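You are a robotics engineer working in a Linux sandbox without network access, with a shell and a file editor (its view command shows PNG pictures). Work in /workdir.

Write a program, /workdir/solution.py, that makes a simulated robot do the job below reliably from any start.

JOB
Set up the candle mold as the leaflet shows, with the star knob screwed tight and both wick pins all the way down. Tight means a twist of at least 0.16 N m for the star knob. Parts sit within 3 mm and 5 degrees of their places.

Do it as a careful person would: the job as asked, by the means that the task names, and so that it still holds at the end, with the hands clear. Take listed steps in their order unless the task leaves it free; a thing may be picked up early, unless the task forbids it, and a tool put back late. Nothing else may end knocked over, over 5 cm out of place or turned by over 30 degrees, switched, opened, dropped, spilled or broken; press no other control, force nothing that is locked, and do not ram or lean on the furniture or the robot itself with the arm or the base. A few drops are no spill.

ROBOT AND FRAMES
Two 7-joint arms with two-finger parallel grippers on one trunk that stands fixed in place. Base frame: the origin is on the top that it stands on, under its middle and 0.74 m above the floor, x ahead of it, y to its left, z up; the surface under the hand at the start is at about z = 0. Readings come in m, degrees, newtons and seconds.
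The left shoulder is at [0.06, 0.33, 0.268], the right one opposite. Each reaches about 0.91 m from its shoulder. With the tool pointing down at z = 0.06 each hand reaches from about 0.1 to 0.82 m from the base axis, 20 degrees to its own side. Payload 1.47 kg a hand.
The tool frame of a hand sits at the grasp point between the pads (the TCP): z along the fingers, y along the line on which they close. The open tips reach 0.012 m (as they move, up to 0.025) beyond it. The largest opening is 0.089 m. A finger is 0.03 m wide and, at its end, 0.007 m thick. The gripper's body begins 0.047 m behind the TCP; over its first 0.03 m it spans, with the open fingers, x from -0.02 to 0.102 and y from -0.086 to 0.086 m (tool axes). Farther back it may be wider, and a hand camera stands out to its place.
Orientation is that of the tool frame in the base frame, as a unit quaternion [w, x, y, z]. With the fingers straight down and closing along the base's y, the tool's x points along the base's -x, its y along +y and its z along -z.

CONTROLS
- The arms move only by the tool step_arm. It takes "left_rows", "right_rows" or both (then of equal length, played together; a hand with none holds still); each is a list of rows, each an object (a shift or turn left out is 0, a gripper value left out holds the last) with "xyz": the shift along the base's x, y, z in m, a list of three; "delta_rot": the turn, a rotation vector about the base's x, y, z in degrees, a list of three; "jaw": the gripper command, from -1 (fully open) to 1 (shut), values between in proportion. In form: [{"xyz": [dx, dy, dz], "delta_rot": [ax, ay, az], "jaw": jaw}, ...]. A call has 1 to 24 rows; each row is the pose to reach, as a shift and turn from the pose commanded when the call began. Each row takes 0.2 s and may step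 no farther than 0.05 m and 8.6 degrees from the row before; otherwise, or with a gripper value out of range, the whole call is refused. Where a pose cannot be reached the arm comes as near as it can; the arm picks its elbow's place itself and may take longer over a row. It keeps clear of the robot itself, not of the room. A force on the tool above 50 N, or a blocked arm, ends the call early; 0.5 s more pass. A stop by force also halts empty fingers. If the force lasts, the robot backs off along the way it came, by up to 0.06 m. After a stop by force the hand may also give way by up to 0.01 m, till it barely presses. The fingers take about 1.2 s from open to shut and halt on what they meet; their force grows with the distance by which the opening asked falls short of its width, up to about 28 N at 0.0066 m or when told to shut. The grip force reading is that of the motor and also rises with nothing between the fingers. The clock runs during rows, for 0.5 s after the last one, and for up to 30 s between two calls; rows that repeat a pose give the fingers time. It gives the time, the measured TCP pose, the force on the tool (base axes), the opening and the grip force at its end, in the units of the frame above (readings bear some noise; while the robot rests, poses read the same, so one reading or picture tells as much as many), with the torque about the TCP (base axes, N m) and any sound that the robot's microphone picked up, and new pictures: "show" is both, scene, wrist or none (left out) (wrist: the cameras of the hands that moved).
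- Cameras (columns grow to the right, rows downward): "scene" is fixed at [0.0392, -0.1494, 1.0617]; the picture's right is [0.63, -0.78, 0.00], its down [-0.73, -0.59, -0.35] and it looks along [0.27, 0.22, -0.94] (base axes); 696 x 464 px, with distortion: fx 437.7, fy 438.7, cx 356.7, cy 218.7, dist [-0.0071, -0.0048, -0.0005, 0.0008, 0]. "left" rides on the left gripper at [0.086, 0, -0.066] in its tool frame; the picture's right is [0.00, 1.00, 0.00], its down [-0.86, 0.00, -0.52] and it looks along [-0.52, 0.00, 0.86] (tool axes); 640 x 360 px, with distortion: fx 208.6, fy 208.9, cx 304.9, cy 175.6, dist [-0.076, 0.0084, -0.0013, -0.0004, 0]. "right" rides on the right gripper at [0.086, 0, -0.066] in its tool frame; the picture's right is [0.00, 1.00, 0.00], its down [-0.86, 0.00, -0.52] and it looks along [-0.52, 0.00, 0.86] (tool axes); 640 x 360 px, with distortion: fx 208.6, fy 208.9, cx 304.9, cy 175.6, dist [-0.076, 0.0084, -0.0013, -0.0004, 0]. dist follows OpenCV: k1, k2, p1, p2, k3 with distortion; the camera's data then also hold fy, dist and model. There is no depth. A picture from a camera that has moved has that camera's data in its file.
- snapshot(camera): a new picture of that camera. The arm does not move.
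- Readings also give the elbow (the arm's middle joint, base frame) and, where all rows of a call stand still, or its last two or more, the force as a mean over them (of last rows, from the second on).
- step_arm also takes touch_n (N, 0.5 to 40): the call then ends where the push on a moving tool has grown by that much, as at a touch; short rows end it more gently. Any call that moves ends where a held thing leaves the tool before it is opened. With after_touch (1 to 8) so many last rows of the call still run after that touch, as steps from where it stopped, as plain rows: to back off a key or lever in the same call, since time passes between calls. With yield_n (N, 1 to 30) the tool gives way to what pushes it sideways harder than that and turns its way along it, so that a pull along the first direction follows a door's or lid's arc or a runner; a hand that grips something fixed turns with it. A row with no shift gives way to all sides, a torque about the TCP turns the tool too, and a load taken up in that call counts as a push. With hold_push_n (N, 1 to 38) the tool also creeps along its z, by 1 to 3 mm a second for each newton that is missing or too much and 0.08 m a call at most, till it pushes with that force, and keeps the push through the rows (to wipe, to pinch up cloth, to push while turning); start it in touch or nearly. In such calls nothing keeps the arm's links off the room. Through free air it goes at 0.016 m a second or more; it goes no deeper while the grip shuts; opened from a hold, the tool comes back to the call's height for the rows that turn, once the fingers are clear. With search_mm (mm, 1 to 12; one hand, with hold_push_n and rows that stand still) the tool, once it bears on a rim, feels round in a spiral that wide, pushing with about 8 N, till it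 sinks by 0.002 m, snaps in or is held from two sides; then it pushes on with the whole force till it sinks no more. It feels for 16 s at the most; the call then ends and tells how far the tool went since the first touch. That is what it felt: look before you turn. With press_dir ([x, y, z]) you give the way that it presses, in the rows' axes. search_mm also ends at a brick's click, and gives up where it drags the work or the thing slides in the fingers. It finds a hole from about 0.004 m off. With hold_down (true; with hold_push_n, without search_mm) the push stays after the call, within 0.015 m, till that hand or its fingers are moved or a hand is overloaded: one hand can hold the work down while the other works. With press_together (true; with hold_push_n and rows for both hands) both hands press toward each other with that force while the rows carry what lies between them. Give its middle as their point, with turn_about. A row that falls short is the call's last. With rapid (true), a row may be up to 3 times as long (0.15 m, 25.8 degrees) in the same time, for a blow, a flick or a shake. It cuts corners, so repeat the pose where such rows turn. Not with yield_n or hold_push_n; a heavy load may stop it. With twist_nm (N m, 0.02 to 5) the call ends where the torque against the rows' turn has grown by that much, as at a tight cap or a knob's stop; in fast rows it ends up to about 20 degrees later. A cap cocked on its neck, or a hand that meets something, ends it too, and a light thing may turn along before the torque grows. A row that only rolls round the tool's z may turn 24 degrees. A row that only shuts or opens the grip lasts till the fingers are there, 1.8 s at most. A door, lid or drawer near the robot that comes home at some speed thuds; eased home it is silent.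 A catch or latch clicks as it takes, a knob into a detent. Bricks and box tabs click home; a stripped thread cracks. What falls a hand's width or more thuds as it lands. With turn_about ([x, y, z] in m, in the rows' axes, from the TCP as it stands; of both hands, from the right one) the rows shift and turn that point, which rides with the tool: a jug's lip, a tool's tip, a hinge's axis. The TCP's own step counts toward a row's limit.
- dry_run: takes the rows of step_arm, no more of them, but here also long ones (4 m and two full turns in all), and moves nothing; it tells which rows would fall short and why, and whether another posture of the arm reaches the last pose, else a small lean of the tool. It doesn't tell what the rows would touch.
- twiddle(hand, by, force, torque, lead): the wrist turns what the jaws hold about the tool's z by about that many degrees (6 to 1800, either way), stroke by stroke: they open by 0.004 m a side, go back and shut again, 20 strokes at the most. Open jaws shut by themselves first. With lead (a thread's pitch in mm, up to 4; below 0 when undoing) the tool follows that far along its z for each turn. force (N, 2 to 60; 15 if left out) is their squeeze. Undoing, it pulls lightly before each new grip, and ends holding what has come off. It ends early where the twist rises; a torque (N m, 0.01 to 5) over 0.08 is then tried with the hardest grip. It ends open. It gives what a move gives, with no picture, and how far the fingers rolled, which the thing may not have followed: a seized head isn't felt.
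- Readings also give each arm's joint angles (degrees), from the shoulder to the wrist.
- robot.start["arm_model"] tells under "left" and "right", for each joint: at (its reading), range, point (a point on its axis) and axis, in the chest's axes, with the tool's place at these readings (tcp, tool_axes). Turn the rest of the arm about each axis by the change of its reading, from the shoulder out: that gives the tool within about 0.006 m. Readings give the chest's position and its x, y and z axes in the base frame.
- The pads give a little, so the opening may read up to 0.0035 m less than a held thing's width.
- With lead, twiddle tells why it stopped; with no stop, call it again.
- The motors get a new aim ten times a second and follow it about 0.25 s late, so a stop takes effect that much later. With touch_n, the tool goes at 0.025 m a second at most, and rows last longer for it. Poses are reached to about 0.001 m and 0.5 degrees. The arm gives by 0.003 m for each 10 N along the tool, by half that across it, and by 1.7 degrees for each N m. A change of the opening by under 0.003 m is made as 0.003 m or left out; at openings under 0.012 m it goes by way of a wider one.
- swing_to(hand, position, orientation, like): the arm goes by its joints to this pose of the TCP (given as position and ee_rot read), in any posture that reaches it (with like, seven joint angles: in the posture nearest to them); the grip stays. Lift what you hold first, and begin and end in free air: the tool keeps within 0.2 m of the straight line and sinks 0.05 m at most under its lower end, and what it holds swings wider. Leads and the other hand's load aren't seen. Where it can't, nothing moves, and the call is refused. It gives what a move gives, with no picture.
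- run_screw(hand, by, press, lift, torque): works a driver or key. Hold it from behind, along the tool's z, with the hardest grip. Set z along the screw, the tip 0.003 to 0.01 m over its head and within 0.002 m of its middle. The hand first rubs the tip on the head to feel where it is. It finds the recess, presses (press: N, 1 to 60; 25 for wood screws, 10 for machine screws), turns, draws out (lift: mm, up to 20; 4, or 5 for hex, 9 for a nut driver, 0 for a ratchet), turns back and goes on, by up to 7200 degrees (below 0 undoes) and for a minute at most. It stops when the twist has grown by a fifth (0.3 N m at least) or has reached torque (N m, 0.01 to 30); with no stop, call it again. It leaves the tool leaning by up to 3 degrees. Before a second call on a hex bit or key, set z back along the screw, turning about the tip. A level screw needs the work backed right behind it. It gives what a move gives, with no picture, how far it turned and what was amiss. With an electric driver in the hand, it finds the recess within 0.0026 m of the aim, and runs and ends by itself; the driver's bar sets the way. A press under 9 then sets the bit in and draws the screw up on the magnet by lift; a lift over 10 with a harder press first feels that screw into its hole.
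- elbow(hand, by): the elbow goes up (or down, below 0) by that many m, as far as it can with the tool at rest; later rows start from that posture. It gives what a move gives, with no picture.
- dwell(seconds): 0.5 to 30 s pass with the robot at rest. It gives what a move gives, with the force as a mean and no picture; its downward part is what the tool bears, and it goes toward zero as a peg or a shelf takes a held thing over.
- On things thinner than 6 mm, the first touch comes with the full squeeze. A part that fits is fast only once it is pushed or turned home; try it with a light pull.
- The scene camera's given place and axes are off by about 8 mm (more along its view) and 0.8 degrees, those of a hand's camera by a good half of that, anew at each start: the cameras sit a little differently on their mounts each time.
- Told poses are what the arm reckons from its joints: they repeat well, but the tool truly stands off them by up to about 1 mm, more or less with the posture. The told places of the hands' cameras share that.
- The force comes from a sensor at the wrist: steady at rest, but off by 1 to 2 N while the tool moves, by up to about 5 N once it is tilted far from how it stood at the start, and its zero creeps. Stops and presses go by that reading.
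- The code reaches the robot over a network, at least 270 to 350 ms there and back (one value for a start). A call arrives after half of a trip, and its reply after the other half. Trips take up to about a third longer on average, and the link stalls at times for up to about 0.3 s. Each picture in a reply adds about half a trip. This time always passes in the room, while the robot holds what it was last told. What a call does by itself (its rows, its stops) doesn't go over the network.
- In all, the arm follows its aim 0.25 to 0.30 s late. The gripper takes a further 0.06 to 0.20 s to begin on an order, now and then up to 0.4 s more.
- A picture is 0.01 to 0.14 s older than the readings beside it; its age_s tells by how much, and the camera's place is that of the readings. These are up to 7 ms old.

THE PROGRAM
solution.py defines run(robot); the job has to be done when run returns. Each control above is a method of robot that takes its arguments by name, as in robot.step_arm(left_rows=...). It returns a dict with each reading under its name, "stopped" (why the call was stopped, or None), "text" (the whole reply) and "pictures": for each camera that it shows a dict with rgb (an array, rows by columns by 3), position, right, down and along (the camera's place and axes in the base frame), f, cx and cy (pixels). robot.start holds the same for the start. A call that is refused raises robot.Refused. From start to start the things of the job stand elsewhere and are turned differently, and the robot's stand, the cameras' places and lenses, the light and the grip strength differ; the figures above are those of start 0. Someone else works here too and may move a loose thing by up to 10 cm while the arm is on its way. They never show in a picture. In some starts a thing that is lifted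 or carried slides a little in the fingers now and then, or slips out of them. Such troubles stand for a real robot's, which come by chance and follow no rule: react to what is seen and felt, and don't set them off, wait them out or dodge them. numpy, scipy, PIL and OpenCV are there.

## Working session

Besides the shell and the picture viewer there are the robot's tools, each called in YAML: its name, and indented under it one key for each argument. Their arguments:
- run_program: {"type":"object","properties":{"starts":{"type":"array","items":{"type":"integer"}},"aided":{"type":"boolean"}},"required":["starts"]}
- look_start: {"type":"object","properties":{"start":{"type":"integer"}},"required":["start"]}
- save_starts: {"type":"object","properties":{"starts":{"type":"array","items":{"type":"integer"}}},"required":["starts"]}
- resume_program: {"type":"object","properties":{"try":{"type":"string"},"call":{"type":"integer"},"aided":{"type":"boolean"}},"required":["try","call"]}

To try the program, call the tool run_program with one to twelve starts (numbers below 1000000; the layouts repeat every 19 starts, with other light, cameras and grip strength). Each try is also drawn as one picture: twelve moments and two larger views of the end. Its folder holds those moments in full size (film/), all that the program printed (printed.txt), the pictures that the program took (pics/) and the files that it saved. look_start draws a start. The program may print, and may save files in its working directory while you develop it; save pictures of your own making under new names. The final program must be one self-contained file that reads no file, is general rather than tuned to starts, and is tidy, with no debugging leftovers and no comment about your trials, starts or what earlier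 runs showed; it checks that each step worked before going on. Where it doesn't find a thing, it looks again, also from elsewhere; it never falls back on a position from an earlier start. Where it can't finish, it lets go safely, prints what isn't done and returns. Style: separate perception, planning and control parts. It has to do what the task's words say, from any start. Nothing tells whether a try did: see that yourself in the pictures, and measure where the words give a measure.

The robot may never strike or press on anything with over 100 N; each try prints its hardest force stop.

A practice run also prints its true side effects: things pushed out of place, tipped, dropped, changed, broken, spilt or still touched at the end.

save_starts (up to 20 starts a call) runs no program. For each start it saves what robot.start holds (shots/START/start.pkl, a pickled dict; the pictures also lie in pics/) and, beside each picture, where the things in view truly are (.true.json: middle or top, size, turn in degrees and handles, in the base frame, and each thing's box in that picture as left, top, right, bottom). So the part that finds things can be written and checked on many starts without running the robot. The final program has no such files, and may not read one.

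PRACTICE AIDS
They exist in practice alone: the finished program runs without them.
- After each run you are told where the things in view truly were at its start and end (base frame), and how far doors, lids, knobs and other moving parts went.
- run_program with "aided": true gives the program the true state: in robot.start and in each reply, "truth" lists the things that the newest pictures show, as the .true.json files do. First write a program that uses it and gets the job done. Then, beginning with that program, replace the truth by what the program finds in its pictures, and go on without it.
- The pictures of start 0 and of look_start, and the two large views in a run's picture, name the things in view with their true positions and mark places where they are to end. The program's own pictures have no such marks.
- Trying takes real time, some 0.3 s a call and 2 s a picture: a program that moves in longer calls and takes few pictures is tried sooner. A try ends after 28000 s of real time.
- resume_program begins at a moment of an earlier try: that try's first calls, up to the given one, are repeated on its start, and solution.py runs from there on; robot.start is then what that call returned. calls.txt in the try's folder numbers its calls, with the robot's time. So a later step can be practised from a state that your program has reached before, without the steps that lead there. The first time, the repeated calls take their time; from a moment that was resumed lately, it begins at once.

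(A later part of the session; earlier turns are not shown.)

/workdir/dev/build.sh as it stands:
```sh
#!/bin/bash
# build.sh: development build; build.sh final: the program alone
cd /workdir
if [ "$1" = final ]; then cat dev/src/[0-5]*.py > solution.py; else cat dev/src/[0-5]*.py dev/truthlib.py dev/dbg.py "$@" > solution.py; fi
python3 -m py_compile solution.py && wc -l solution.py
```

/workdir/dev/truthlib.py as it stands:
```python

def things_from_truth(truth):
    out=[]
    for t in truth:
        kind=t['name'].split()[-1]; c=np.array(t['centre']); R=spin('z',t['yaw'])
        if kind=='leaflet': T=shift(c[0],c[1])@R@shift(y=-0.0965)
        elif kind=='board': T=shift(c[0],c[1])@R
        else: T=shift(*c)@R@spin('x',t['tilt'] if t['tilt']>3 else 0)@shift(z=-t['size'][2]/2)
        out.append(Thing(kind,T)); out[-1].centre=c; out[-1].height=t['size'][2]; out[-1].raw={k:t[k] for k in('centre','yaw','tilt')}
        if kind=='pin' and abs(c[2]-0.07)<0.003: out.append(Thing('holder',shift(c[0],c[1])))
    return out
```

```bash
cd /workdir/dev; export OMP_NUM_THREADS=1; timeout 500 python3 mock1.py 10; ./build.sh
```

```text
== 10
The mold is set up.
   se:r10(3) se:r-30(6) tu:r10(1) tu:r-30(6) yo:r0(3) kn:r0(6) pi:l0(1) pi:r0(1) | se0.3 se0.2 tu0.2 tu0.1 yo0.1 kn0.0 pi0.6 pi0.9 | seated 8 sim 466 pics 58 cpu 83
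2282 solution.py
```

run_program:
  starts: [77,78,79,80,81,82,83,84,85,86,87,89]

```text
start 77: the program ran to its end; ended at 516 s after 211 calls; force stops 0; side effects: none; picture: runs/027_start77/film.png
truly, at the start (base frame, m): mold base middle [0.509, 0.045, 0.062], turned -179.0 degrees; mold seal middle [0.683, 0.095, 0.018], turned 180.0 degrees; mold tube middle [0.77, 0.035, 0.052], turned 180.0 degrees; wick pin middle [0.681, 0.027, 0.07], turned 180.0 degrees; mold seal middle [0.31, 0.101, 0.018], turned 179.0 degrees; mold tube middle [0.211, 0.101, 0.052], turned 158.0 degrees; wick pin middle [0.311, 0.033, 0.07], turned 179.0 degrees; mold yoke middle [0.725, -0.032, 0.018], turned 180.0 degrees; star knob middle [0.213, -0.003, 0.021], turned -21.0 degrees; candle mold leaflet middle [0.596, -0.202, 0.133], turned 171.0 degrees; star knob board middle [0.267, 0.047, 0.025], turned 179.0 degrees
truly, at the end (base frame, m): mold base middle [0.509, 0.046, 0.062], turned -179.0 degrees; mold tube middle [0.464, 0.046, 0.062], turned -142.0 degrees; wick pin middle [0.554, 0.046, 0.08], turned 99.0 degrees; mold seal middle [0.554, 0.047, 0.019], turned -133.0 degrees; mold tube middle [0.553, 0.047, 0.062], turned -154.0 degrees; wick pin middle [0.464, 0.044, 0.08], turned 123.0 degrees; mold yoke middle [0.509, 0.045, 0.108], turned -178.0 degrees; star knob middle [0.509, 0.046, 0.128], turned -69.0 degrees
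The mold is set up.
se:r0 se:l0 tu:l0 tu:l20 yo:r10 kn:l0 pi:l0 pi:l0 cpu 38

start 78: the program ran to its end; ended at 556 s after 232 calls; force stops 0; side effects: none; picture: runs/027_start78/film.png
truly, at the start (base frame, m): mold base middle [0.493, -0.043, 0.062], turned 7.0 degrees; mold seal middle [0.317, -0.095, 0.018], turned 0.0 degrees; mold tube middle [0.23, -0.035, 0.052], turned 0.0 degrees; wick pin middle [0.319, -0.027, 0.07], turned 0.0 degrees; mold seal middle [0.7, 0.029, 0.018], turned 94.0 degrees; mold tube middle [0.778, -0.114, 0.052], turned -131.0 degrees; wick pin middle [0.681, -0.025, 0.07], turned -5.0 degrees; mold yoke middle [0.275, 0.032, 0.018], turned 0.0 degrees; star knob middle [0.764, 0.008, 0.021], turned 58.0 degrees; candle mold leaflet middle [0.544, 0.224, 0.133], turned -11.0 degrees; star knob board middle [0.724, -0.04, 0.025], turned -5.0 degrees; yoke board middle [0.275, -0.04, 0.025], turned 0.0 degrees
truly, at the end (base frame, m): mold base middle [0.493, -0.043, 0.062], turned 7.0 degrees; mold seal middle [0.449, -0.049, 0.019], turned 66.0 degrees; mold tube middle [0.449, -0.049, 0.062], turned 4.0 degrees; wick pin middle [0.449, -0.049, 0.08], turned 42.0 degrees; mold seal middle [0.538, -0.037, 0.019], turned 24.0 degrees; mold tube middle [0.538, -0.037, 0.062], turned -116.0 degrees; wick pin middle [0.538, -0.037, 0.08], turned 63.0 degrees; mold yoke middle [0.494, -0.043, 0.108], turned 7.0 degrees; star knob middle [0.493, -0.043, 0.128], turned -15.0 degrees
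The mold is set up.
se:l0 se:l10 tu:l0 tu:r10 yo:r0 kn:l20* kn:l0 pi:l0 pi:r0 cpu 41

start 79: the program ran to its end; ended at 536 s after 213 calls; force stops 0; side effects: none; picture: runs/027_start79/film.png
truly, at the start (base frame, m): mold base middle [0.48, -0.043, 0.062], turned 2.0 degrees; mold seal middle [0.267, -0.095, 0.018], turned 0.0 degrees; mold tube middle [0.18, -0.035, 0.052], turned 0.0 degrees; wick pin middle [0.269, -0.027, 0.07], turned 0.0 degrees; mold seal middle [0.662, -0.084, 0.018], turned 120.0 degrees; mold tube middle [0.811, -0.157, 0.024], turned -129.0 degrees; wick pin middle [0.64, -0.028, 0.07], turned 0.0 degrees; mold yoke middle [0.225, 0.032, 0.018], turned 0.0 degrees; star knob middle [0.702, 0.044, 0.021], turned -121.0 degrees; candle mold leaflet middle [0.539, 0.223, 0.133], turned -11.0 degrees; yoke board middle [0.225, -0.04, 0.025], turned 0.0 degrees; star knob board middle [0.684, -0.039, 0.025], turned 0.0 degrees
truly, at the end (base frame, m): mold base middle [0.48, -0.043, 0.062], turned 1.0 degrees; mold seal middle [0.436, -0.045, 0.019], turned 61.0 degrees; mold tube middle [0.525, -0.042, 0.062], turned 51.0 degrees; wick pin middle [0.435, -0.045, 0.08], turned 37.0 degrees; mold seal middle [0.525, -0.042, 0.019], turned 156.0 degrees; mold tube middle [0.436, -0.045, 0.062], turned 54.0 degrees; wick pin middle [0.526, -0.042, 0.08], turned 62.0 degrees; mold yoke middle [0.48, -0.044, 0.108], turned 2.0 degrees; star knob middle [0.48, -0.043, 0.128], turned 164.0 degrees
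The mold is set up.
se:r0 se:l0 tu:l0 tu:r-45 yo:r0 kn:l0 pi:l0 pi:l0 cpu 48

start 80: the program ran to its end; ended at 614 s after 245 calls; force stops 0; side effects: none; picture: runs/027_start80/film.png
truly, at the start (base frame, m): mold base middle [0.48, -0.054, 0.062], turned -18.0 degrees; mold seal middle [0.317, -0.095, 0.018], turned 0.0 degrees; mold tube middle [0.23, -0.035, 0.052], turned 0.0 degrees; wick pin middle [0.319, -0.027, 0.07], turned 0.0 degrees; mold seal middle [0.712, -0.091, 0.018], turned 142.0 degrees; mold tube middle [0.846, 0.093, 0.025], turned -48.0 degrees; wick pin middle [0.681, -0.029, 0.07], turned 0.0 degrees; mold yoke middle [0.275, 0.032, 0.018], turned 0.0 degrees; star knob middle [0.691, 0.026, 0.021], turned -131.0 degrees; candle mold leaflet middle [0.566, 0.186, 0.133], turned -5.0 degrees; yoke board middle [0.275, -0.04, 0.025], turned 0.0 degrees
truly, at the end (base frame, m): mold base middle [0.48, -0.054, 0.062], turned -18.0 degrees; mold seal middle [0.438, -0.04, 0.019], turned 32.0 degrees; mold tube middle [0.523, -0.068, 0.062], turned -14.0 degrees; wick pin middle [0.523, -0.068, 0.08], turned 37.0 degrees; mold seal middle [0.523, -0.068, 0.019], turned 148.0 degrees; mold tube middle [0.438, -0.041, 0.062], turned -33.0 degrees; wick pin middle [0.437, -0.04, 0.08], turned 31.0 degrees; mold yoke middle [0.48, -0.054, 0.108], turned -18.0 degrees; star knob middle [0.48, -0.054, 0.128], turned 129.0 degrees
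At the knob: things at the knob are not as they were.
The mold is set up.
se:r0 se:l0 tu:l0 tu:r-45 yo:r0 kn:l0 kn:r-10* kn:r0 pi:l0 pi:r0 cpu 51

start 81: the program ran to its end; ended at 503 s after 210 calls; force stops 0; side effects: none; picture: runs/027_start81/film.png
truly, at the start (base frame, m): mold base middle [0.52, 0.053, 0.062], turned -177.0 degrees; mold seal middle [0.683, 0.095, 0.018], turned 180.0 degrees; mold tube middle [0.77, 0.035, 0.052], turned 180.0 degrees; wick pin middle [0.681, 0.027, 0.07], turned 180.0 degrees; mold seal middle [0.317, 0.095, 0.018], turned 180.0 degrees; mold tube middle [0.224, 0.114, 0.052], turned 38.0 degrees; wick pin middle [0.319, 0.027, 0.07], turned 180.0 degrees; mold yoke middle [0.725, -0.032, 0.018], turned 180.0 degrees; star knob middle [0.243, -0.039, 0.021], turned -128.0 degrees; candle mold leaflet middle [0.581, -0.221, 0.133], turned 169.0 degrees; star knob board middle [0.275, 0.04, 0.025], turned 180.0 degrees
truly, at the end (base frame, m): mold base middle [0.52, 0.053, 0.062], turned -177.0 degrees; mold seal middle [0.476, 0.051, 0.019], turned -164.0 degrees; mold tube middle [0.476, 0.051, 0.062], turned 172.0 degrees; wick pin middle [0.476, 0.051, 0.08], turned -103.0 degrees; mold seal middle [0.565, 0.055, 0.019], turned 64.0 degrees; mold tube middle [0.565, 0.055, 0.062], turned 41.0 degrees; wick pin middle [0.566, 0.055, 0.08], turned 127.0 degrees; mold yoke middle [0.52, 0.053, 0.108], turned -178.0 degrees; star knob middle [0.52, 0.053, 0.128], turned 132.0 degrees
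The mold is set up.
se:l0 se:l10 tu:l0 tu:l20 yo:r10 kn:l0 pi:l0 pi:l0 cpu 39

start 82: the program ran to its end; ended at 565 s after 228 calls; force stops 0; side effects: none; picture: runs/027_start82/film.png
truly, at the start (base frame, m): mold base middle [0.517, -0.05, 0.062], turned -5.0 degrees; mold seal middle [0.317, -0.095, 0.018], turned 0.0 degrees; mold tube middle [0.23, -0.035, 0.052], turned 0.0 degrees; wick pin middle [0.319, -0.027, 0.07], turned 0.0 degrees; mold seal middle [0.719, -0.111, 0.018], turned -151.0 degrees; mold tube middle [0.792, 0.02, 0.052], turned 162.0 degrees; wick pin middle [0.69, -0.036, 0.07], turned 9.0 degrees; mold yoke middle [0.275, 0.032, 0.018], turned 0.0 degrees; star knob middle [0.725, 0.026, 0.021], turned 9.0 degrees; yoke board middle [0.275, -0.04, 0.025], turned 0.0 degrees; candle mold leaflet middle [0.606, 0.357, 0.133], turned 83.0 degrees
truly, at the end (base frame, m): mold base middle [0.517, -0.05, 0.062], turned -5.0 degrees; mold seal middle [0.473, -0.046, 0.019], turned 45.0 degrees; mold tube middle [0.562, -0.055, 0.062], turned 76.0 degrees; wick pin middle [0.472, -0.046, 0.08], turned 42.0 degrees; mold seal middle [0.562, -0.054, 0.019], turned -136.0 degrees; mold tube middle [0.473, -0.046, 0.062], turned 155.0 degrees; wick pin middle [0.562, -0.054, 0.08], turned 64.0 degrees; mold yoke middle [0.517, -0.05, 0.108], turned -6.0 degrees; star knob middle [0.517, -0.05, 0.128], turned -67.0 degrees
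The mold is set up.
se:r0 se:l0 tu:l0 tu:l20 yo:l0 kn:l10* kn:r0 pi:r0 pi:l0 cpu 42

start 83: the program ran to its end; ended at 632 s after 254 calls; force stops 0; side effects: none; picture: runs/027_start83/film.png
truly, at the start (base frame, m): mold base middle [0.25, 0.12, 0.062], turned -63.0 degrees; mold seal middle [0.205, 0.283, 0.018], turned -90.0 degrees; mold tube middle [0.265, 0.37, 0.052], turned -90.0 degrees; wick pin middle [0.273, 0.281, 0.07], turned -90.0 degrees; mold seal middle [0.177, -0.169, 0.018], turned -154.0 degrees; mold tube middle [0.252, -0.175, 0.052], turned 81.0 degrees; wick pin middle [0.271, -0.081, 0.07], turned -90.0 degrees; mold yoke middle [0.332, 0.325, 0.018], turned -90.0 degrees; star knob middle [0.224, -0.094, 0.021], turned -164.0 degrees; candle mold leaflet middle [0.505, 0.151, 0.133], turned -83.0 degrees; yoke board middle [0.26, 0.325, 0.025], turned -90.0 degrees; star knob board middle [0.26, -0.125, 0.025], turned -90.0 degrees
truly, at the end (base frame, m): mold base middle [0.25, 0.12, 0.062], turned -64.0 degrees; mold seal middle [0.27, 0.08, 0.019], turned -156.0 degrees; mold tube middle [0.27, 0.08, 0.062], turned -52.0 degrees; wick pin middle [0.23, 0.161, 0.08], turned -177.0 degrees; mold seal middle [0.23, 0.16, 0.019], turned -97.0 degrees; mold tube middle [0.23, 0.16, 0.062], turned 70.0 degrees; wick pin middle [0.271, 0.08, 0.08], turned -31.0 degrees; mold yoke middle [0.25, 0.12, 0.108], turned 116.0 degrees; star knob middle [0.25, 0.12, 0.128], turned -15.0 degrees
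At the yoke: the yoke slipped out.
At the knob: the left arm was stopped on its way: stopped (left hand): the held thing left the tool; the commanded pose is now the measured one.
The mold is set up.
se:l10 se:l-15 tu:l0 tu:r10 yo:r0 yo:l-10 kn:l0 kn:l-15* kn:l0 pi:r0 pi:l0 cpu 101

start 84: the program ran to its end; ended at 616 s after 225 calls; force stops 0; side effects: none; picture: runs/027_start84/film.png
truly, at the start (base frame, m): mold base middle [0.25, 0.118, 0.062], turned -73.0 degrees; mold seal middle [0.205, 0.283, 0.018], turned -90.0 degrees; mold tube middle [0.265, 0.37, 0.052], turned -90.0 degrees; wick pin middle [0.273, 0.281, 0.07], turned -90.0 degrees; mold seal middle [0.163, -0.13, 0.018], turned 144.0 degrees; mold tube middle [0.377, -0.259, 0.024], turned -147.0 degrees; wick pin middle [0.271, -0.081, 0.07], turned -90.0 degrees; mold yoke middle [0.332, 0.325, 0.018], turned -90.0 degrees; star knob middle [0.34, -0.111, 0.021], turned -33.0 degrees; candle mold leaflet middle [0.505, -0.004, 0.133], turned -91.0 degrees; star knob board middle [0.26, -0.125, 0.025], turned -90.0 degrees; yoke board middle [0.26, 0.325, 0.025], turned -90.0 degrees
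truly, at the end (base frame, m): mold base middle [0.249, 0.119, 0.062], turned -74.0 degrees; mold seal middle [0.236, 0.162, 0.019], turned -22.0 degrees; mold tube middle [0.261, 0.076, 0.062], turned -114.0 degrees; wick pin middle [0.26, 0.076, 0.08], turned -55.0 degrees; mold seal middle [0.261, 0.076, 0.019], turned -119.0 degrees; mold tube middle [0.236, 0.162, 0.062], turned 80.0 degrees; wick pin middle [0.236, 0.162, 0.08], turned -32.0 degrees; mold yoke middle [0.248, 0.119, 0.108], turned -75.0 degrees; star knob middle [0.249, 0.119, 0.128], turned -77.0 degrees
The mold is set up.
se:l0 se:l0 tu:r10 tu:r-30 yo:r0 kn:l0 pi:r0 pi:r0 cpu 113

start 85: the simulator could not run this start; take another

start 86: the program ran to its end; ended at 635 s after 232 calls; force stops 0; side effects: none; picture: runs/027_start86/film.png
truly, at the start (base frame, m): mold base middle [0.26, 0.125, 0.062], turned -113.0 degrees; mold seal middle [0.205, 0.283, 0.018], turned -90.0 degrees; mold tube middle [0.265, 0.37, 0.052], turned -90.0 degrees; wick pin middle [0.273, 0.281, 0.07], turned -90.0 degrees; mold seal middle [0.363, -0.201, 0.016], turned 103.0 degrees; mold tube middle [0.246, -0.267, 0.024], turned -179.0 degrees; wick pin middle [0.271, -0.081, 0.07], turned -90.0 degrees; mold yoke middle [0.332, 0.325, 0.018], turned -90.0 degrees; star knob middle [0.169, -0.191, 0.021], turned 149.0 degrees; candle mold leaflet middle [0.518, 0.163, 0.133], turned -89.0 degrees; star knob board middle [0.26, -0.125, 0.025], turned -90.0 degrees; yoke board middle [0.26, 0.325, 0.025], turned -90.0 degrees
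truly, at the end (base frame, m): mold base middle [0.259, 0.125, 0.062], turned -113.0 degrees; mold seal middle [0.242, 0.083, 0.019], turned -156.0 degrees; mold tube middle [0.277, 0.167, 0.062], turned -95.0 degrees; wick pin middle [0.242, 0.084, 0.08], turned -23.0 degrees; mold tube middle [0.242, 0.083, 0.062], turned -159.0 degrees; wick pin middle [0.278, 0.166, 0.08], turned -59.0 degrees; mold yoke middle [0.26, 0.125, 0.108], turned -113.0 degrees; star knob middle [0.259, 0.125, 0.128], turned 52.0 degrees
The mold is set up.
se:r10 se:r-30 tu:r10 tu:l-60 yo:r0 kn:r0 pi:l0 pi:r0 cpu 86

start 87: the program ran to its end; ended at 564 s after 238 calls; force stops 0; side effects: none; picture: runs/027_start87/film.png
truly, at the start (base frame, m): mold base middle [0.482, -0.049, 0.062], turned 1.0 degrees; mold seal middle [0.317, -0.095, 0.018], turned 0.0 degrees; mold tube middle [0.23, -0.035, 0.052], turned 0.0 degrees; wick pin middle [0.319, -0.027, 0.07], turned 0.0 degrees; mold seal middle [0.727, -0.124, 0.018], turned 59.0 degrees; mold tube middle [0.743, -0.033, 0.052], turned 50.0 degrees; wick pin middle [0.681, -0.029, 0.07], turned 0.0 degrees; mold yoke middle [0.275, 0.032, 0.018], turned 0.0 degrees; star knob middle [0.762, 0.043, 0.021], turned 101.0 degrees; candle mold leaflet middle [0.599, 0.2, 0.133], turned 4.0 degrees; yoke board middle [0.275, -0.04, 0.025], turned 0.0 degrees
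truly, at the end (base frame, m): mold base middle [0.482, -0.049, 0.062], turned 1.0 degrees; mold seal middle [0.437, -0.05, 0.019], turned 57.0 degrees; mold tube middle [0.527, -0.048, 0.062], turned -8.0 degrees; wick pin middle [0.527, -0.048, 0.08], turned 83.0 degrees; mold seal middle [0.527, -0.048, 0.019], turned 174.0 degrees; mold tube middle [0.438, -0.05, 0.062], turned 134.0 degrees; wick pin middle [0.437, -0.05, 0.08], turned 56.0 degrees; mold yoke middle [0.483, -0.049, 0.108], turned 1.0 degrees; star knob middle [0.482, -0.049, 0.128], turned 51.0 degrees
At the tube: things at the tube are not as they were.
The mold is set up.
se:r10 se:l0 tu:l0 tu:r10 tu:r0 yo:r0 kn:l10* kn:l0 pi:l0 pi:r0 cpu 46

start 89: the program ran to its end; ended at 610 s after 259 calls; force stops 0; side effects: none; picture: runs/027_start89/film.png
truly, at the start (base frame, m): mold base middle [0.487, -0.044, 0.062], turned -22.0 degrees; mold seal middle [0.317, -0.095, 0.018], turned 0.0 degrees; mold tube middle [0.23, -0.035, 0.052], turned 0.0 degrees; wick pin middle [0.319, -0.027, 0.07], turned 0.0 degrees; mold seal middle [0.708, -0.127, 0.018], turned 100.0 degrees; mold tube middle [0.711, 0.034, 0.052], turned 6.0 degrees; wick pin middle [0.681, -0.029, 0.07], turned 0.0 degrees; mold yoke middle [0.275, 0.032, 0.018], turned 0.0 degrees; star knob middle [0.822, 0.026, 0.014], turned 127.0 degrees; candle mold leaflet middle [0.581, 0.185, 0.133], turned 0.0 degrees; yoke board middle [0.275, -0.04, 0.025], turned 0.0 degrees
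truly, at the end (base frame, m): mold base middle [0.487, -0.045, 0.062], turned -22.0 degrees; mold seal middle [0.529, -0.061, 0.019], turned -137.0 degrees; mold tube middle [0.529, -0.061, 0.062], turned 29.0 degrees; wick pin middle [0.445, -0.028, 0.08], turned 38.0 degrees; mold seal middle [0.446, -0.028, 0.019], turned 122.0 degrees; mold tube middle [0.446, -0.028, 0.062], turned 59.0 degrees; wick pin middle [0.53, -0.061, 0.08], turned 39.0 degrees; mold yoke middle [0.487, -0.045, 0.108], turned -21.0 degrees; star knob middle [0.487, -0.045, 0.128], turned -51.0 degrees
At the seal: the seal slipped out.
The mold is set up.
se:r0 se:l0 se:r0 tu:l0 tu:l10 yo:l0 kn:r105* kn:r0 pi:r0 pi:l0 cpu 49
```

```bash
cd /workdir/runs; for d in 027_*; do echo "== $d refused $(grep -c REFUSED $d/log.txt) $(grep -A0 '<< screw_down' $d/log.txt | tr '\n' ' ')"; grep -B1 '<< screw_down' $d/log.txt | head -1 | cut -c1-260; grep '^!!' $d/log.txt | cut -c1-200; grep -i sound $d/log.txt | cut -c1-250; done; ls 027_start86
```

```text
== 027_start77 refused 0 << screw_down True 
   c162 t431 step_ l 24x delta_rot=[0.15, 0.3, -24.0] {'hold_push_n': 8, 'twist_nm': 0.22} -> [508.9, 45.7, 153.0] F[0.9, 0.9, 0.1] Tz-0.04 op32.0/28 stopped in row 3 (left hand): the torque grew by the amount asked; the commanded pose is now the measured one
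== 027_start78 refused 0 << screw_down True 
   c179 t462 step_ l 24x delta_rot=[0.3, 0.55, -23.99] {'hold_push_n': 8, 'twist_nm': 0.22} -> [493.5, -43.7, 155.7] F[-0.1, -0.1, 0.8] Tz-0.22 op32.0/28 stopped in row 3 (left hand): the torque grew by the amount asked; the commanded pose is now the measured 
== 027_start79 refused 0 << screw_down True 
   c164 t451 step_ l 24x delta_rot=[-0.03, -0.21, -24.0] {'hold_push_n': 8, 'twist_nm': 0.22} -> [479.9, -43.5, 152.6] F[-0.2, 0.9, 1.8] Tz-0.03 op32.0/28 stopped in row 7 (left hand): the torque grew by the amount asked; the commanded pose is now the measured
== 027_start80 refused 0 << screw_down True 
   c185 t503 step_ r 24x delta_rot=[-0.76, -0.18, -23.99] {'hold_push_n': 8, 'twist_nm': 0.22} -> [480.8, -53.8, 152.6] F[0.2, 0.1, 0.5] Tz-0.14 op31.9/28 stopped in row 3 (right hand): the torque grew by the amount asked; the commanded pose is now the measure
!! look_at Moved things at the knob are not as they were
!! take Moved things at the knob are not as they were
== 027_start81 refused 0 << screw_down True 
   c160 t417 step_ l 24x delta_rot=[0.31, 0.23, -24.0] {'hold_push_n': 8, 'twist_nm': 0.22} -> [519.6, 53.1, 157.2] F[-0.5, 0.4, 0.9] Tz-0.01 op32.0/23 stopped in row 3 (left hand): the torque grew by the amount asked; the commanded pose is now the measured on
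== 027_start82 refused 0 << screw_down True 
   c175 t468 step_ r 24x delta_rot=[0.01, 0.28, -24.0] {'hold_push_n': 8, 'twist_nm': 0.22} -> [517.8, -49.8, 153.5] F[0.3, 0.9, -0.7] Tz-0.06 op32.1/28 stopped in row 3 (right hand): the torque grew by the amount asked; the commanded pose is now the measured 
== 027_start83 refused 0 << screw_down True 
   c200 t532 step_ l 24x delta_rot=[-0.07, 0.18, -24.0] {'hold_push_n': 8, 'twist_nm': 0.22} -> [249.4, 119.7, 153.5] F[-1.6, 2.8, 2.9] Tz0.0 op32.0/23 stopped in row 3 (left hand): the torque grew by the amount asked; the commanded pose is now the measured on
!! check_hold Moved the yoke slipped out
!! take Moved the yoke slipped out
!! deliver Trouble the left arm was stopped on its way: stopped (left hand): the held thing left the tool; the commanded pose is now the measured one
   c157 t326 swing l   -> [256.5, 52.2, 197.8] F[-0.3, -0.3, -0.4] Tz0.01 op0.0/18 stopped (left hand): the held thing left the tool; the commanded pose is now the measured one SOUND thud
== 027_start84 refused 3 << screw_down True 
   c169 t516 step_ l 24x delta_rot=[0.04, 0.17, -24.0] {'hold_push_n': 8, 'twist_nm': 0.22} -> [249.1, 118.4, 152.7] F[1.9, -0.7, 0.4] Tz-0.12 op32.0/28 stopped in row 3 (left hand): the torque grew by the amount asked; the commanded pose is now the measured o
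== 027_start86 refused 3 << screw_down True 
   c172 t522 step_ r 24x delta_rot=[-0.24, 0.14, -24.0] {'hold_push_n': 8, 'twist_nm': 0.22} -> [260.2, 124.6, 154.3] F[0.3, 0.4, 1.2] Tz-0.15 op31.8/28 stopped in row 11 (right hand): the torque grew by the amount asked; the commanded pose is now the measured
== 027_start87 refused 0 << screw_down True 
   c184 t470 step_ l 24x delta_rot=[0.2, 0.21, -24.0] {'hold_push_n': 8, 'twist_nm': 0.22} -> [482.2, -49.1, 154.6] F[-0.4, 0.8, 1.9] Tz-0.16 op31.9/24 stopped in row 4 (left hand): the torque grew by the amount asked; the commanded pose is now the measured on
!! look_at Moved things at the tube are not as they were
!! take Moved things at the tube are not as they were
== 027_start89 refused 0 << screw_down True 
   c205 t519 step_ r 24x delta_rot=[0.57, -1.41, -23.95] {'hold_push_n': 8, 'twist_nm': 0.22} -> [487.7, -43.1, 152.9] F[-0.3, -0.4, 0.5] Tz0.08 op32.4/28 stopped in row 3 (right hand): the torque grew by the amount asked; the commanded pose is now the measure
!! check_hold Moved the seal slipped out
!! take Moved the seal slipped out
calls.txt
film
film.png
log.txt
pics
printed.txt
solution.py
view001.pkl
view002.pkl
view003.pkl
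view004.pkl
view005.pkl
view006.pkl
view007.pkl
view008.pkl
view009.pkl
view010.pkl
view011.pkl
view012.pkl
view013.pkl
view014.pkl
view015.pkl
view016.pkl
view017.pkl
view018.pkl
view019.pkl
view020.pkl
view021.pkl
view022.pkl
view023.pkl
view024.pkl
view025.pkl
view026.pkl
view027.pkl
view028.pkl
view029.pkl
view030.pkl
view031.pkl
view032.pkl
view033.pkl
view034.pkl
view035.pkl
view036.pkl
view037.pkl
view038.pkl
view039.pkl
view040.pkl
view041.pkl
view042.pkl
view043.pkl
view044.pkl
view045.pkl
view046.pkl
view047.pkl
view048.pkl
view049.pkl
view050.pkl
view051.pkl
view052.pkl
view053.pkl
view054.pkl
view055.pkl
view056.pkl
view057.pkl
view058.pkl
```

View /workdir/runs/027_start86/film.png

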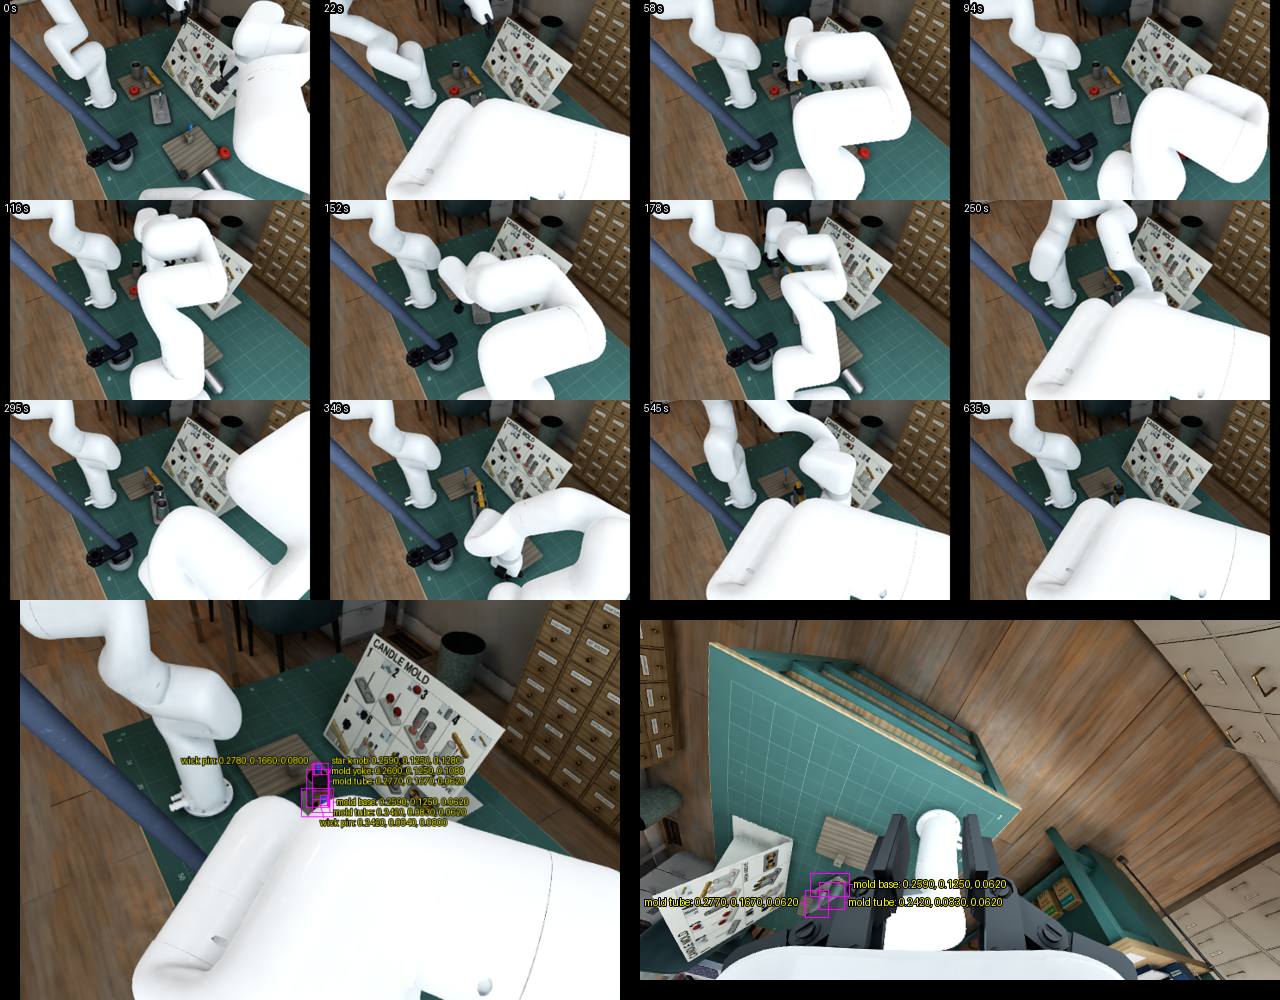

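```bash
cd /workdir/runs; for d in 027_start84 027_start86; do echo == $d; grep -B2 -A3 REFUSED $d/log.txt | cut -c1-220; done; grep -h twidd 027_*/log.txt | cut -c1-230 | head -40
```

```text
== 027_start84
>> deliver 
   c61 t174 swing l   -> [445.9, 271.6, 295.0] F[3.0, 2.1, -0.6] Tz-0.31 op39.3/26 
   REFUSED swing_to it found no way there; nothing moved
   REFUSED swing_to it found no way there; nothing moved
   c62 t177 swing l   -> [486.8, 207.3, 366.4] F[3.6, 2.6, -0.8] Tz-0.54 op39.3/25 
   REFUSED swing_to it found no way there; nothing moved
   c63 t178 swing l   -> [480.4, 163.3, 393.9] F[4.4, 3.2, -1.6] Tz-0.73 op39.3/26 
   c64 t180 swing l   -> [457.4, 117.0, 407.9] F[4.6, 3.6, -2.7] Tz-0.82 op39.3/26 
   c65 t182 swing l   -> [290.8, 36.1, 284.1] F[2.2, 1.8, -2.7] Tz-0.24 op39.3/26 
== 027_start86
<< check_hold (None, [0.69, 0.72, 0.7, 0.71])
>> deliver 
   REFUSED swing_to it found no way there; nothing moved
   c152 t352 swing r   -> [311.4, -0.4, 279.8] F[0.0, 0.1, -0.1] Tz0.01 op31.8/28 
   REFUSED swing_to it found no way there; nothing moved
   REFUSED swing_to it found no way there; nothing moved
   c153 t354 swing r   -> [304.7, 29.7, 300.1] F[0.0, -0.1, -0.1] Tz0.03 op31.8/28 
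   c154 t355 swing r   -> [286.2, 50.1, 300.5] F[-0.2, 0.0, -0.1] Tz0.0 op31.8/28 
   c155 t357 swing r   -> [238.2, 45.6, 246.2] F[0.3, 0.1, -0.1] Tz0.05 op31.8/28 
   c159 t357 twidd l  {'by': 1800, 'lead': 1.25, 'torque': 0.22} -> [509.0, 45.3, 155.8] F[0.4, 0.6, -0.3] Tz0.0 op48.0/0 
   c160 t428 twidd l  {'by': 1800, 'lead': 1.25, 'torque': 0.22} -> [508.9, 45.7, 153.0] F[0.4, 0.5, -0.2] Tz-0.01 op48.0/0 the twist at the wrist rose to the torque asked for
   c176 t387 twidd l  {'by': 1800, 'lead': 1.25, 'torque': 0.22} -> [493.4, -43.4, 156.2] F[0.1, 0.0, -0.1] Tz0.0 op47.9/0 
   c177 t459 twidd l  {'by': 1800, 'lead': 1.25, 'torque': 0.22} -> [493.4, -43.7, 155.7] F[-0.5, -0.1, -0.2] Tz-0.02 op47.9/0 the twist at the wrist rose to the torque asked for
   c161 t373 twidd l  {'by': 1800, 'lead': 1.25, 'torque': 0.22} -> [479.8, -43.9, 155.2] F[0.2, -0.3, 0.2] Tz-0.01 op48.0/0 
   c162 t446 twidd l  {'by': 1800, 'lead': 1.25, 'torque': 0.22} -> [479.9, -43.4, 152.7] F[0.7, -0.2, 0.2] Tz-0.01 op48.0/0 the twist at the wrist rose to the torque asked for
   c182 t428 twidd r  {'by': 1800, 'lead': 1.25, 'torque': 0.22} -> [480.8, -53.7, 155.3] F[0.2, -0.2, 0.2] Tz0.0 op48.1/0 
   c183 t500 twidd r  {'by': 1800, 'lead': 1.25, 'torque': 0.22} -> [480.8, -53.8, 152.6] F[0.1, 0.0, 0.2] Tz-0.01 op48.1/0 the twist at the wrist rose to the torque asked for
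   c157 t343 twidd l  {'by': 1800, 'lead': 1.25, 'torque': 0.22} -> [520.5, 53.5, 158.6] F[-0.1, -0.2, -0.2] Tz-0.01 op48.1/0 
   c158 t414 twidd l  {'by': 1800, 'lead': 1.25, 'torque': 0.22} -> [519.6, 53.2, 157.3] F[0.1, 0.0, -0.2] Tz0.0 op48.1/0 the twist at the wrist rose to the torque asked for
   c172 t392 twidd r  {'by': 1800, 'lead': 1.25, 'torque': 0.22} -> [517.3, -49.5, 156.1] F[0.4, 0.3, -0.4] Tz-0.01 op48.0/0 
   c173 t465 twidd r  {'by': 1800, 'lead': 1.25, 'torque': 0.22} -> [517.8, -49.8, 153.5] F[-0.3, 0.4, -0.1] Tz-0.01 op48.0/0 the twist at the wrist rose to the torque asked for
   c197 t458 twidd l  {'by': 1800, 'lead': 1.25, 'torque': 0.22} -> [250.2, 120.1, 155.6] F[0.0, -0.4, 0.0] Tz0.01 op47.9/0 
   c198 t529 twidd l  {'by': 1800, 'lead': 1.25, 'torque': 0.22} -> [249.4, 119.7, 153.5] F[-0.2, 0.3, -0.3] Tz0.01 op47.9/0 the twist at the wrist rose to the torque asked for
   c166 t440 twidd l  {'by': 1800, 'lead': 1.25, 'torque': 0.22} -> [248.9, 117.8, 155.0] F[0.2, 0.6, 0.3] Tz0.01 op47.9/0 
   c167 t512 twidd l  {'by': 1800, 'lead': 1.25, 'torque': 0.22} -> [249.1, 118.3, 152.8] F[-0.2, 0.5, 0.2] Tz0.02 op47.9/0 the twist at the wrist rose to the torque asked for
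   c169 t442 twidd r  {'by': 1800, 'lead': 1.25, 'torque': 0.22} -> [260.2, 124.5, 156.9] F[0.1, -0.1, -0.4] Tz-0.01 op47.9/0 
   c170 t516 twidd r  {'by': 1800, 'lead': 1.25, 'torque': 0.22} -> [260.1, 124.5, 154.4] F[0.0, 0.0, -0.1] Tz-0.02 op47.9/0 the twist at the wrist rose to the torque asked for
   c181 t395 twidd l  {'by': 1800, 'lead': 1.25, 'torque': 0.22} -> [482.4, -49.2, 157.3] F[0.3, -0.1, -0.2] Tz-0.02 op47.9/0 
   c182 t467 twidd l  {'by': 1800, 'lead': 1.25, 'torque': 0.22} -> [482.1, -49.0, 154.6] F[0.2, -0.4, -0.1] Tz-0.03 op47.9/0 the twist at the wrist rose to the torque asked for
   c202 t443 twidd r  {'by': 1800, 'lead': 1.25, 'torque': 0.22} -> [488.1, -42.5, 156.4] F[0.3, 0.0, 0.0] Tz0.01 op53.2/0 
   c203 t516 twidd r  {'by': 1800, 'lead': 1.25, 'torque': 0.22} -> [487.6, -43.1, 152.9] F[-0.1, -0.2, -0.2] Tz0.02 op48.1/0 the twist at the wrist rose to the torque asked for
```

```bash
cd /workdir/runs; grep -h '^report\|^<< lower' 027_*/log.txt | awk '{k=$1" "$2; if($1=="report") print}' | sort | awk '{print}' | grep -v 'yoke' | cut -c1-80 | awk '{a[$2]=a[$2]" | "$3" "$4$5$6" "$7} END{for(k in a) print k, a[k] "\n"}'; grep -h '^<< lower' 027_*/log.txt | awk '{printf "%s ", $3}'
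```

```text
tube  | 0.5 [1.6,-0.0,-0.2] 0.2 | 0.51 [1.3,0.3,0.1] 0.6 | 0.56 [1.0,-0.5,-0.1] 0.3 | 0.62 [-0.1,0.3,-0.1] 0.4 | 0.69 [0.2,0.1,0.8] 0.1 | 0.71 [-0.7,-0.1,-0.6] 0.2 | 0.71 [2.4,0.2,0.7] 1.1 | 0.73 [-1.1,0.1,-0.3] 0.6 | 0.73 [2.0,0.1,1.1] 1.0 | 0.74 [-0.6,0.0,-0.3] 0.3 | 0.75 [-0.0,0.2,0.3] 0.4 | 0.75 [-0.2,0.1,0.3] 0.4 | 0.75 [-0.6,0.0,-0.1] 0.5 | 0.75 [-1.4,0.1,-0.2] 0.8 | 0.75 [0.2,0.1,0.7] 0.4 | 0.75 [2.0,-0.6,0.5] 1.2 | 0.76 [2.5,0.2,0.6] 0.6 | 0.77 [-0.4,-0.4,0.4] 0.5 | 0.77 [0.1,0.2,0.5] 0.2 | 0.77 [0.9,0.2,0.4] 0.5 | 0.77 [1.7,-0.0,1.2] 0.5 | 0.79 [1.8,0.2,0.8] 1.0

pin  | 0.83 [-0.0,-0.1,-0.9] 0.1 | 0.83 [-0.0,0.0,-1.1] 0.0 | 0.89 [-0.0,-0.0,-1.2] 0.0 | 0.89 [-0.1,0.1,-0.0] 0.1 | 0.9 [-0.0,0.1,-0.9] 0.0 | 0.9 [0.0,-0.2,-1.1] 0.1 | 0.91 [0.0,0.2,-1.0] 0.1 | 0.92 [-0.0,-0.1,-0.6] 0.0 | 0.93 [-0.1,-0.3,0.3] 0.1 | 0.93 [-0.1,0.0,0.5] 0.0 | 0.94 [-0.0,-0.2,-0.5] 0.1 | 0.95 [0.0,-0.6,-0.9] 0.3 | 0.95 [0.0,0.1,-0.1] 0.0 | 0.95 [0.0,0.1,-0.7] 0.1 | 0.96 [-0.1,0.3,0.4] 0.1 | 0.97 [-0.0,-0.1,-0.1] 0.0 | 0.97 [-0.0,0.1,-0.7] 0.0 | 0.97 [0.0,-0.3,-1.0] 0.1 | 0.98 [-0.0,0.1,-0.6] 0.0 | 0.98 [-0.0,0.2,-0.3] 0.1 | 0.98 [0.0,-0.0,-0.2] 0.0 | 0.98 [0.0,0.1,-0.6] 0.0

knob  | 0.2 [-0.0,0.0,3.4] 0.0 | 0.77 [0.1,-0.1,-0.2] 0.0 | 0.81 [0.1,0.2,-0.1] 0.0 | 0.85 [0.0,-0.1,-1.0] 0.0 | 0.89 [-0.1,-0.1,-0.5] 0.0 | 0.89 [0.3,-0.1,0.0] 0.0 | 0.89 [0.3,-0.2,0.1] 0.0 | 0.9 [-0.0,-0.2,-0.6] 0.0 | 0.92 [0.1,0.1,-0.5] 0.0 | 0.92 [0.2,-0.0,0.2] 0.0 | 0.95 [0.3,0.1,-0.3] 0.0

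seal  | 0.69 [1.2,-0.2,-0.3] 1.7 | 0.79 [0.8,-0.5,-0.2] 0.3 | 0.81 [0.6,0.8,-0.2] 0.4 | 0.81 [0.7,-0.2,0.0] 0.6 | 0.84 [1.2,-0.2,-0.1] 0.0 | 0.84 [1.5,0.2,-0.4] 0.7 | 0.86 [-0.4,0.1,1.1] 2.5 | 0.86 [0.0,0.6,-0.2] 0.3 | 0.86 [0.1,0.6,-0.1] 1.4 | 0.86 [1.5,-0.2,-0.5] 0.8 | 0.87 [0.7,0.5,-0.2] 0.2 | 0.89 [-0.0,0.3,-0.4] 1.0 | 0.89 [0.3,0.5,0.1] 0.9 | 0.89 [0.9,0.1,-0.2] 0.1 | 0.9 [0.1,-0.1,-0.1] 0.5 | 0.92 [0.7,0.4,-0.3] 1.0 | 0.93 [-0.6,-0.7,0.1] 0.5 | 0.93 [0.8,0.4,-0.2] 0.8 | 0.93 [1.0,-0.2,-0.1] 0.2 | 0.94 [0.6,-0.3,-0.2] 0.1 | 0.94 [0.9,0.0,-0.1] 0.7 | 0.95 [1.0,-0.2,-0.8] 1.6

-0.3 1.3 0.7 0.4 -0.1 0.2 -0.2 2.3 1.8 0.9 -0.1 0.6 0.5 -0.9 -0.4 -2.6 2.7 2.8 -0.5 -0.9 0.1 -0.7 -1.0 -0.2 -0.7 1.5 -0.3 -0.2 -0.1 -0.2 4.0 0.0 1.5 0.2 0.3 -0.4 0.2 -0.6 1.8 -1.5 1.6 0.2 -0.1 -1.0 0.8 -1.0 0.2 -0.3 -0.0 1.1 -0.9 -0.5 -0.3 -1.0 -1.1 0.1 0.7 -0.4 -0.2 -0.4 -0.1 -0.6 -0.3 0.2 1.4 1.7 -0.4 0.2 0.4 -0.3 -0.5 0.1 -1.0 2.8 1.0 -0.5 -0.5 -0.8 -0.2 5.3 0.8 -0.7 -0.4 -0.9 -0.2 0.5 -0.7 -1.6 -0.7 
```

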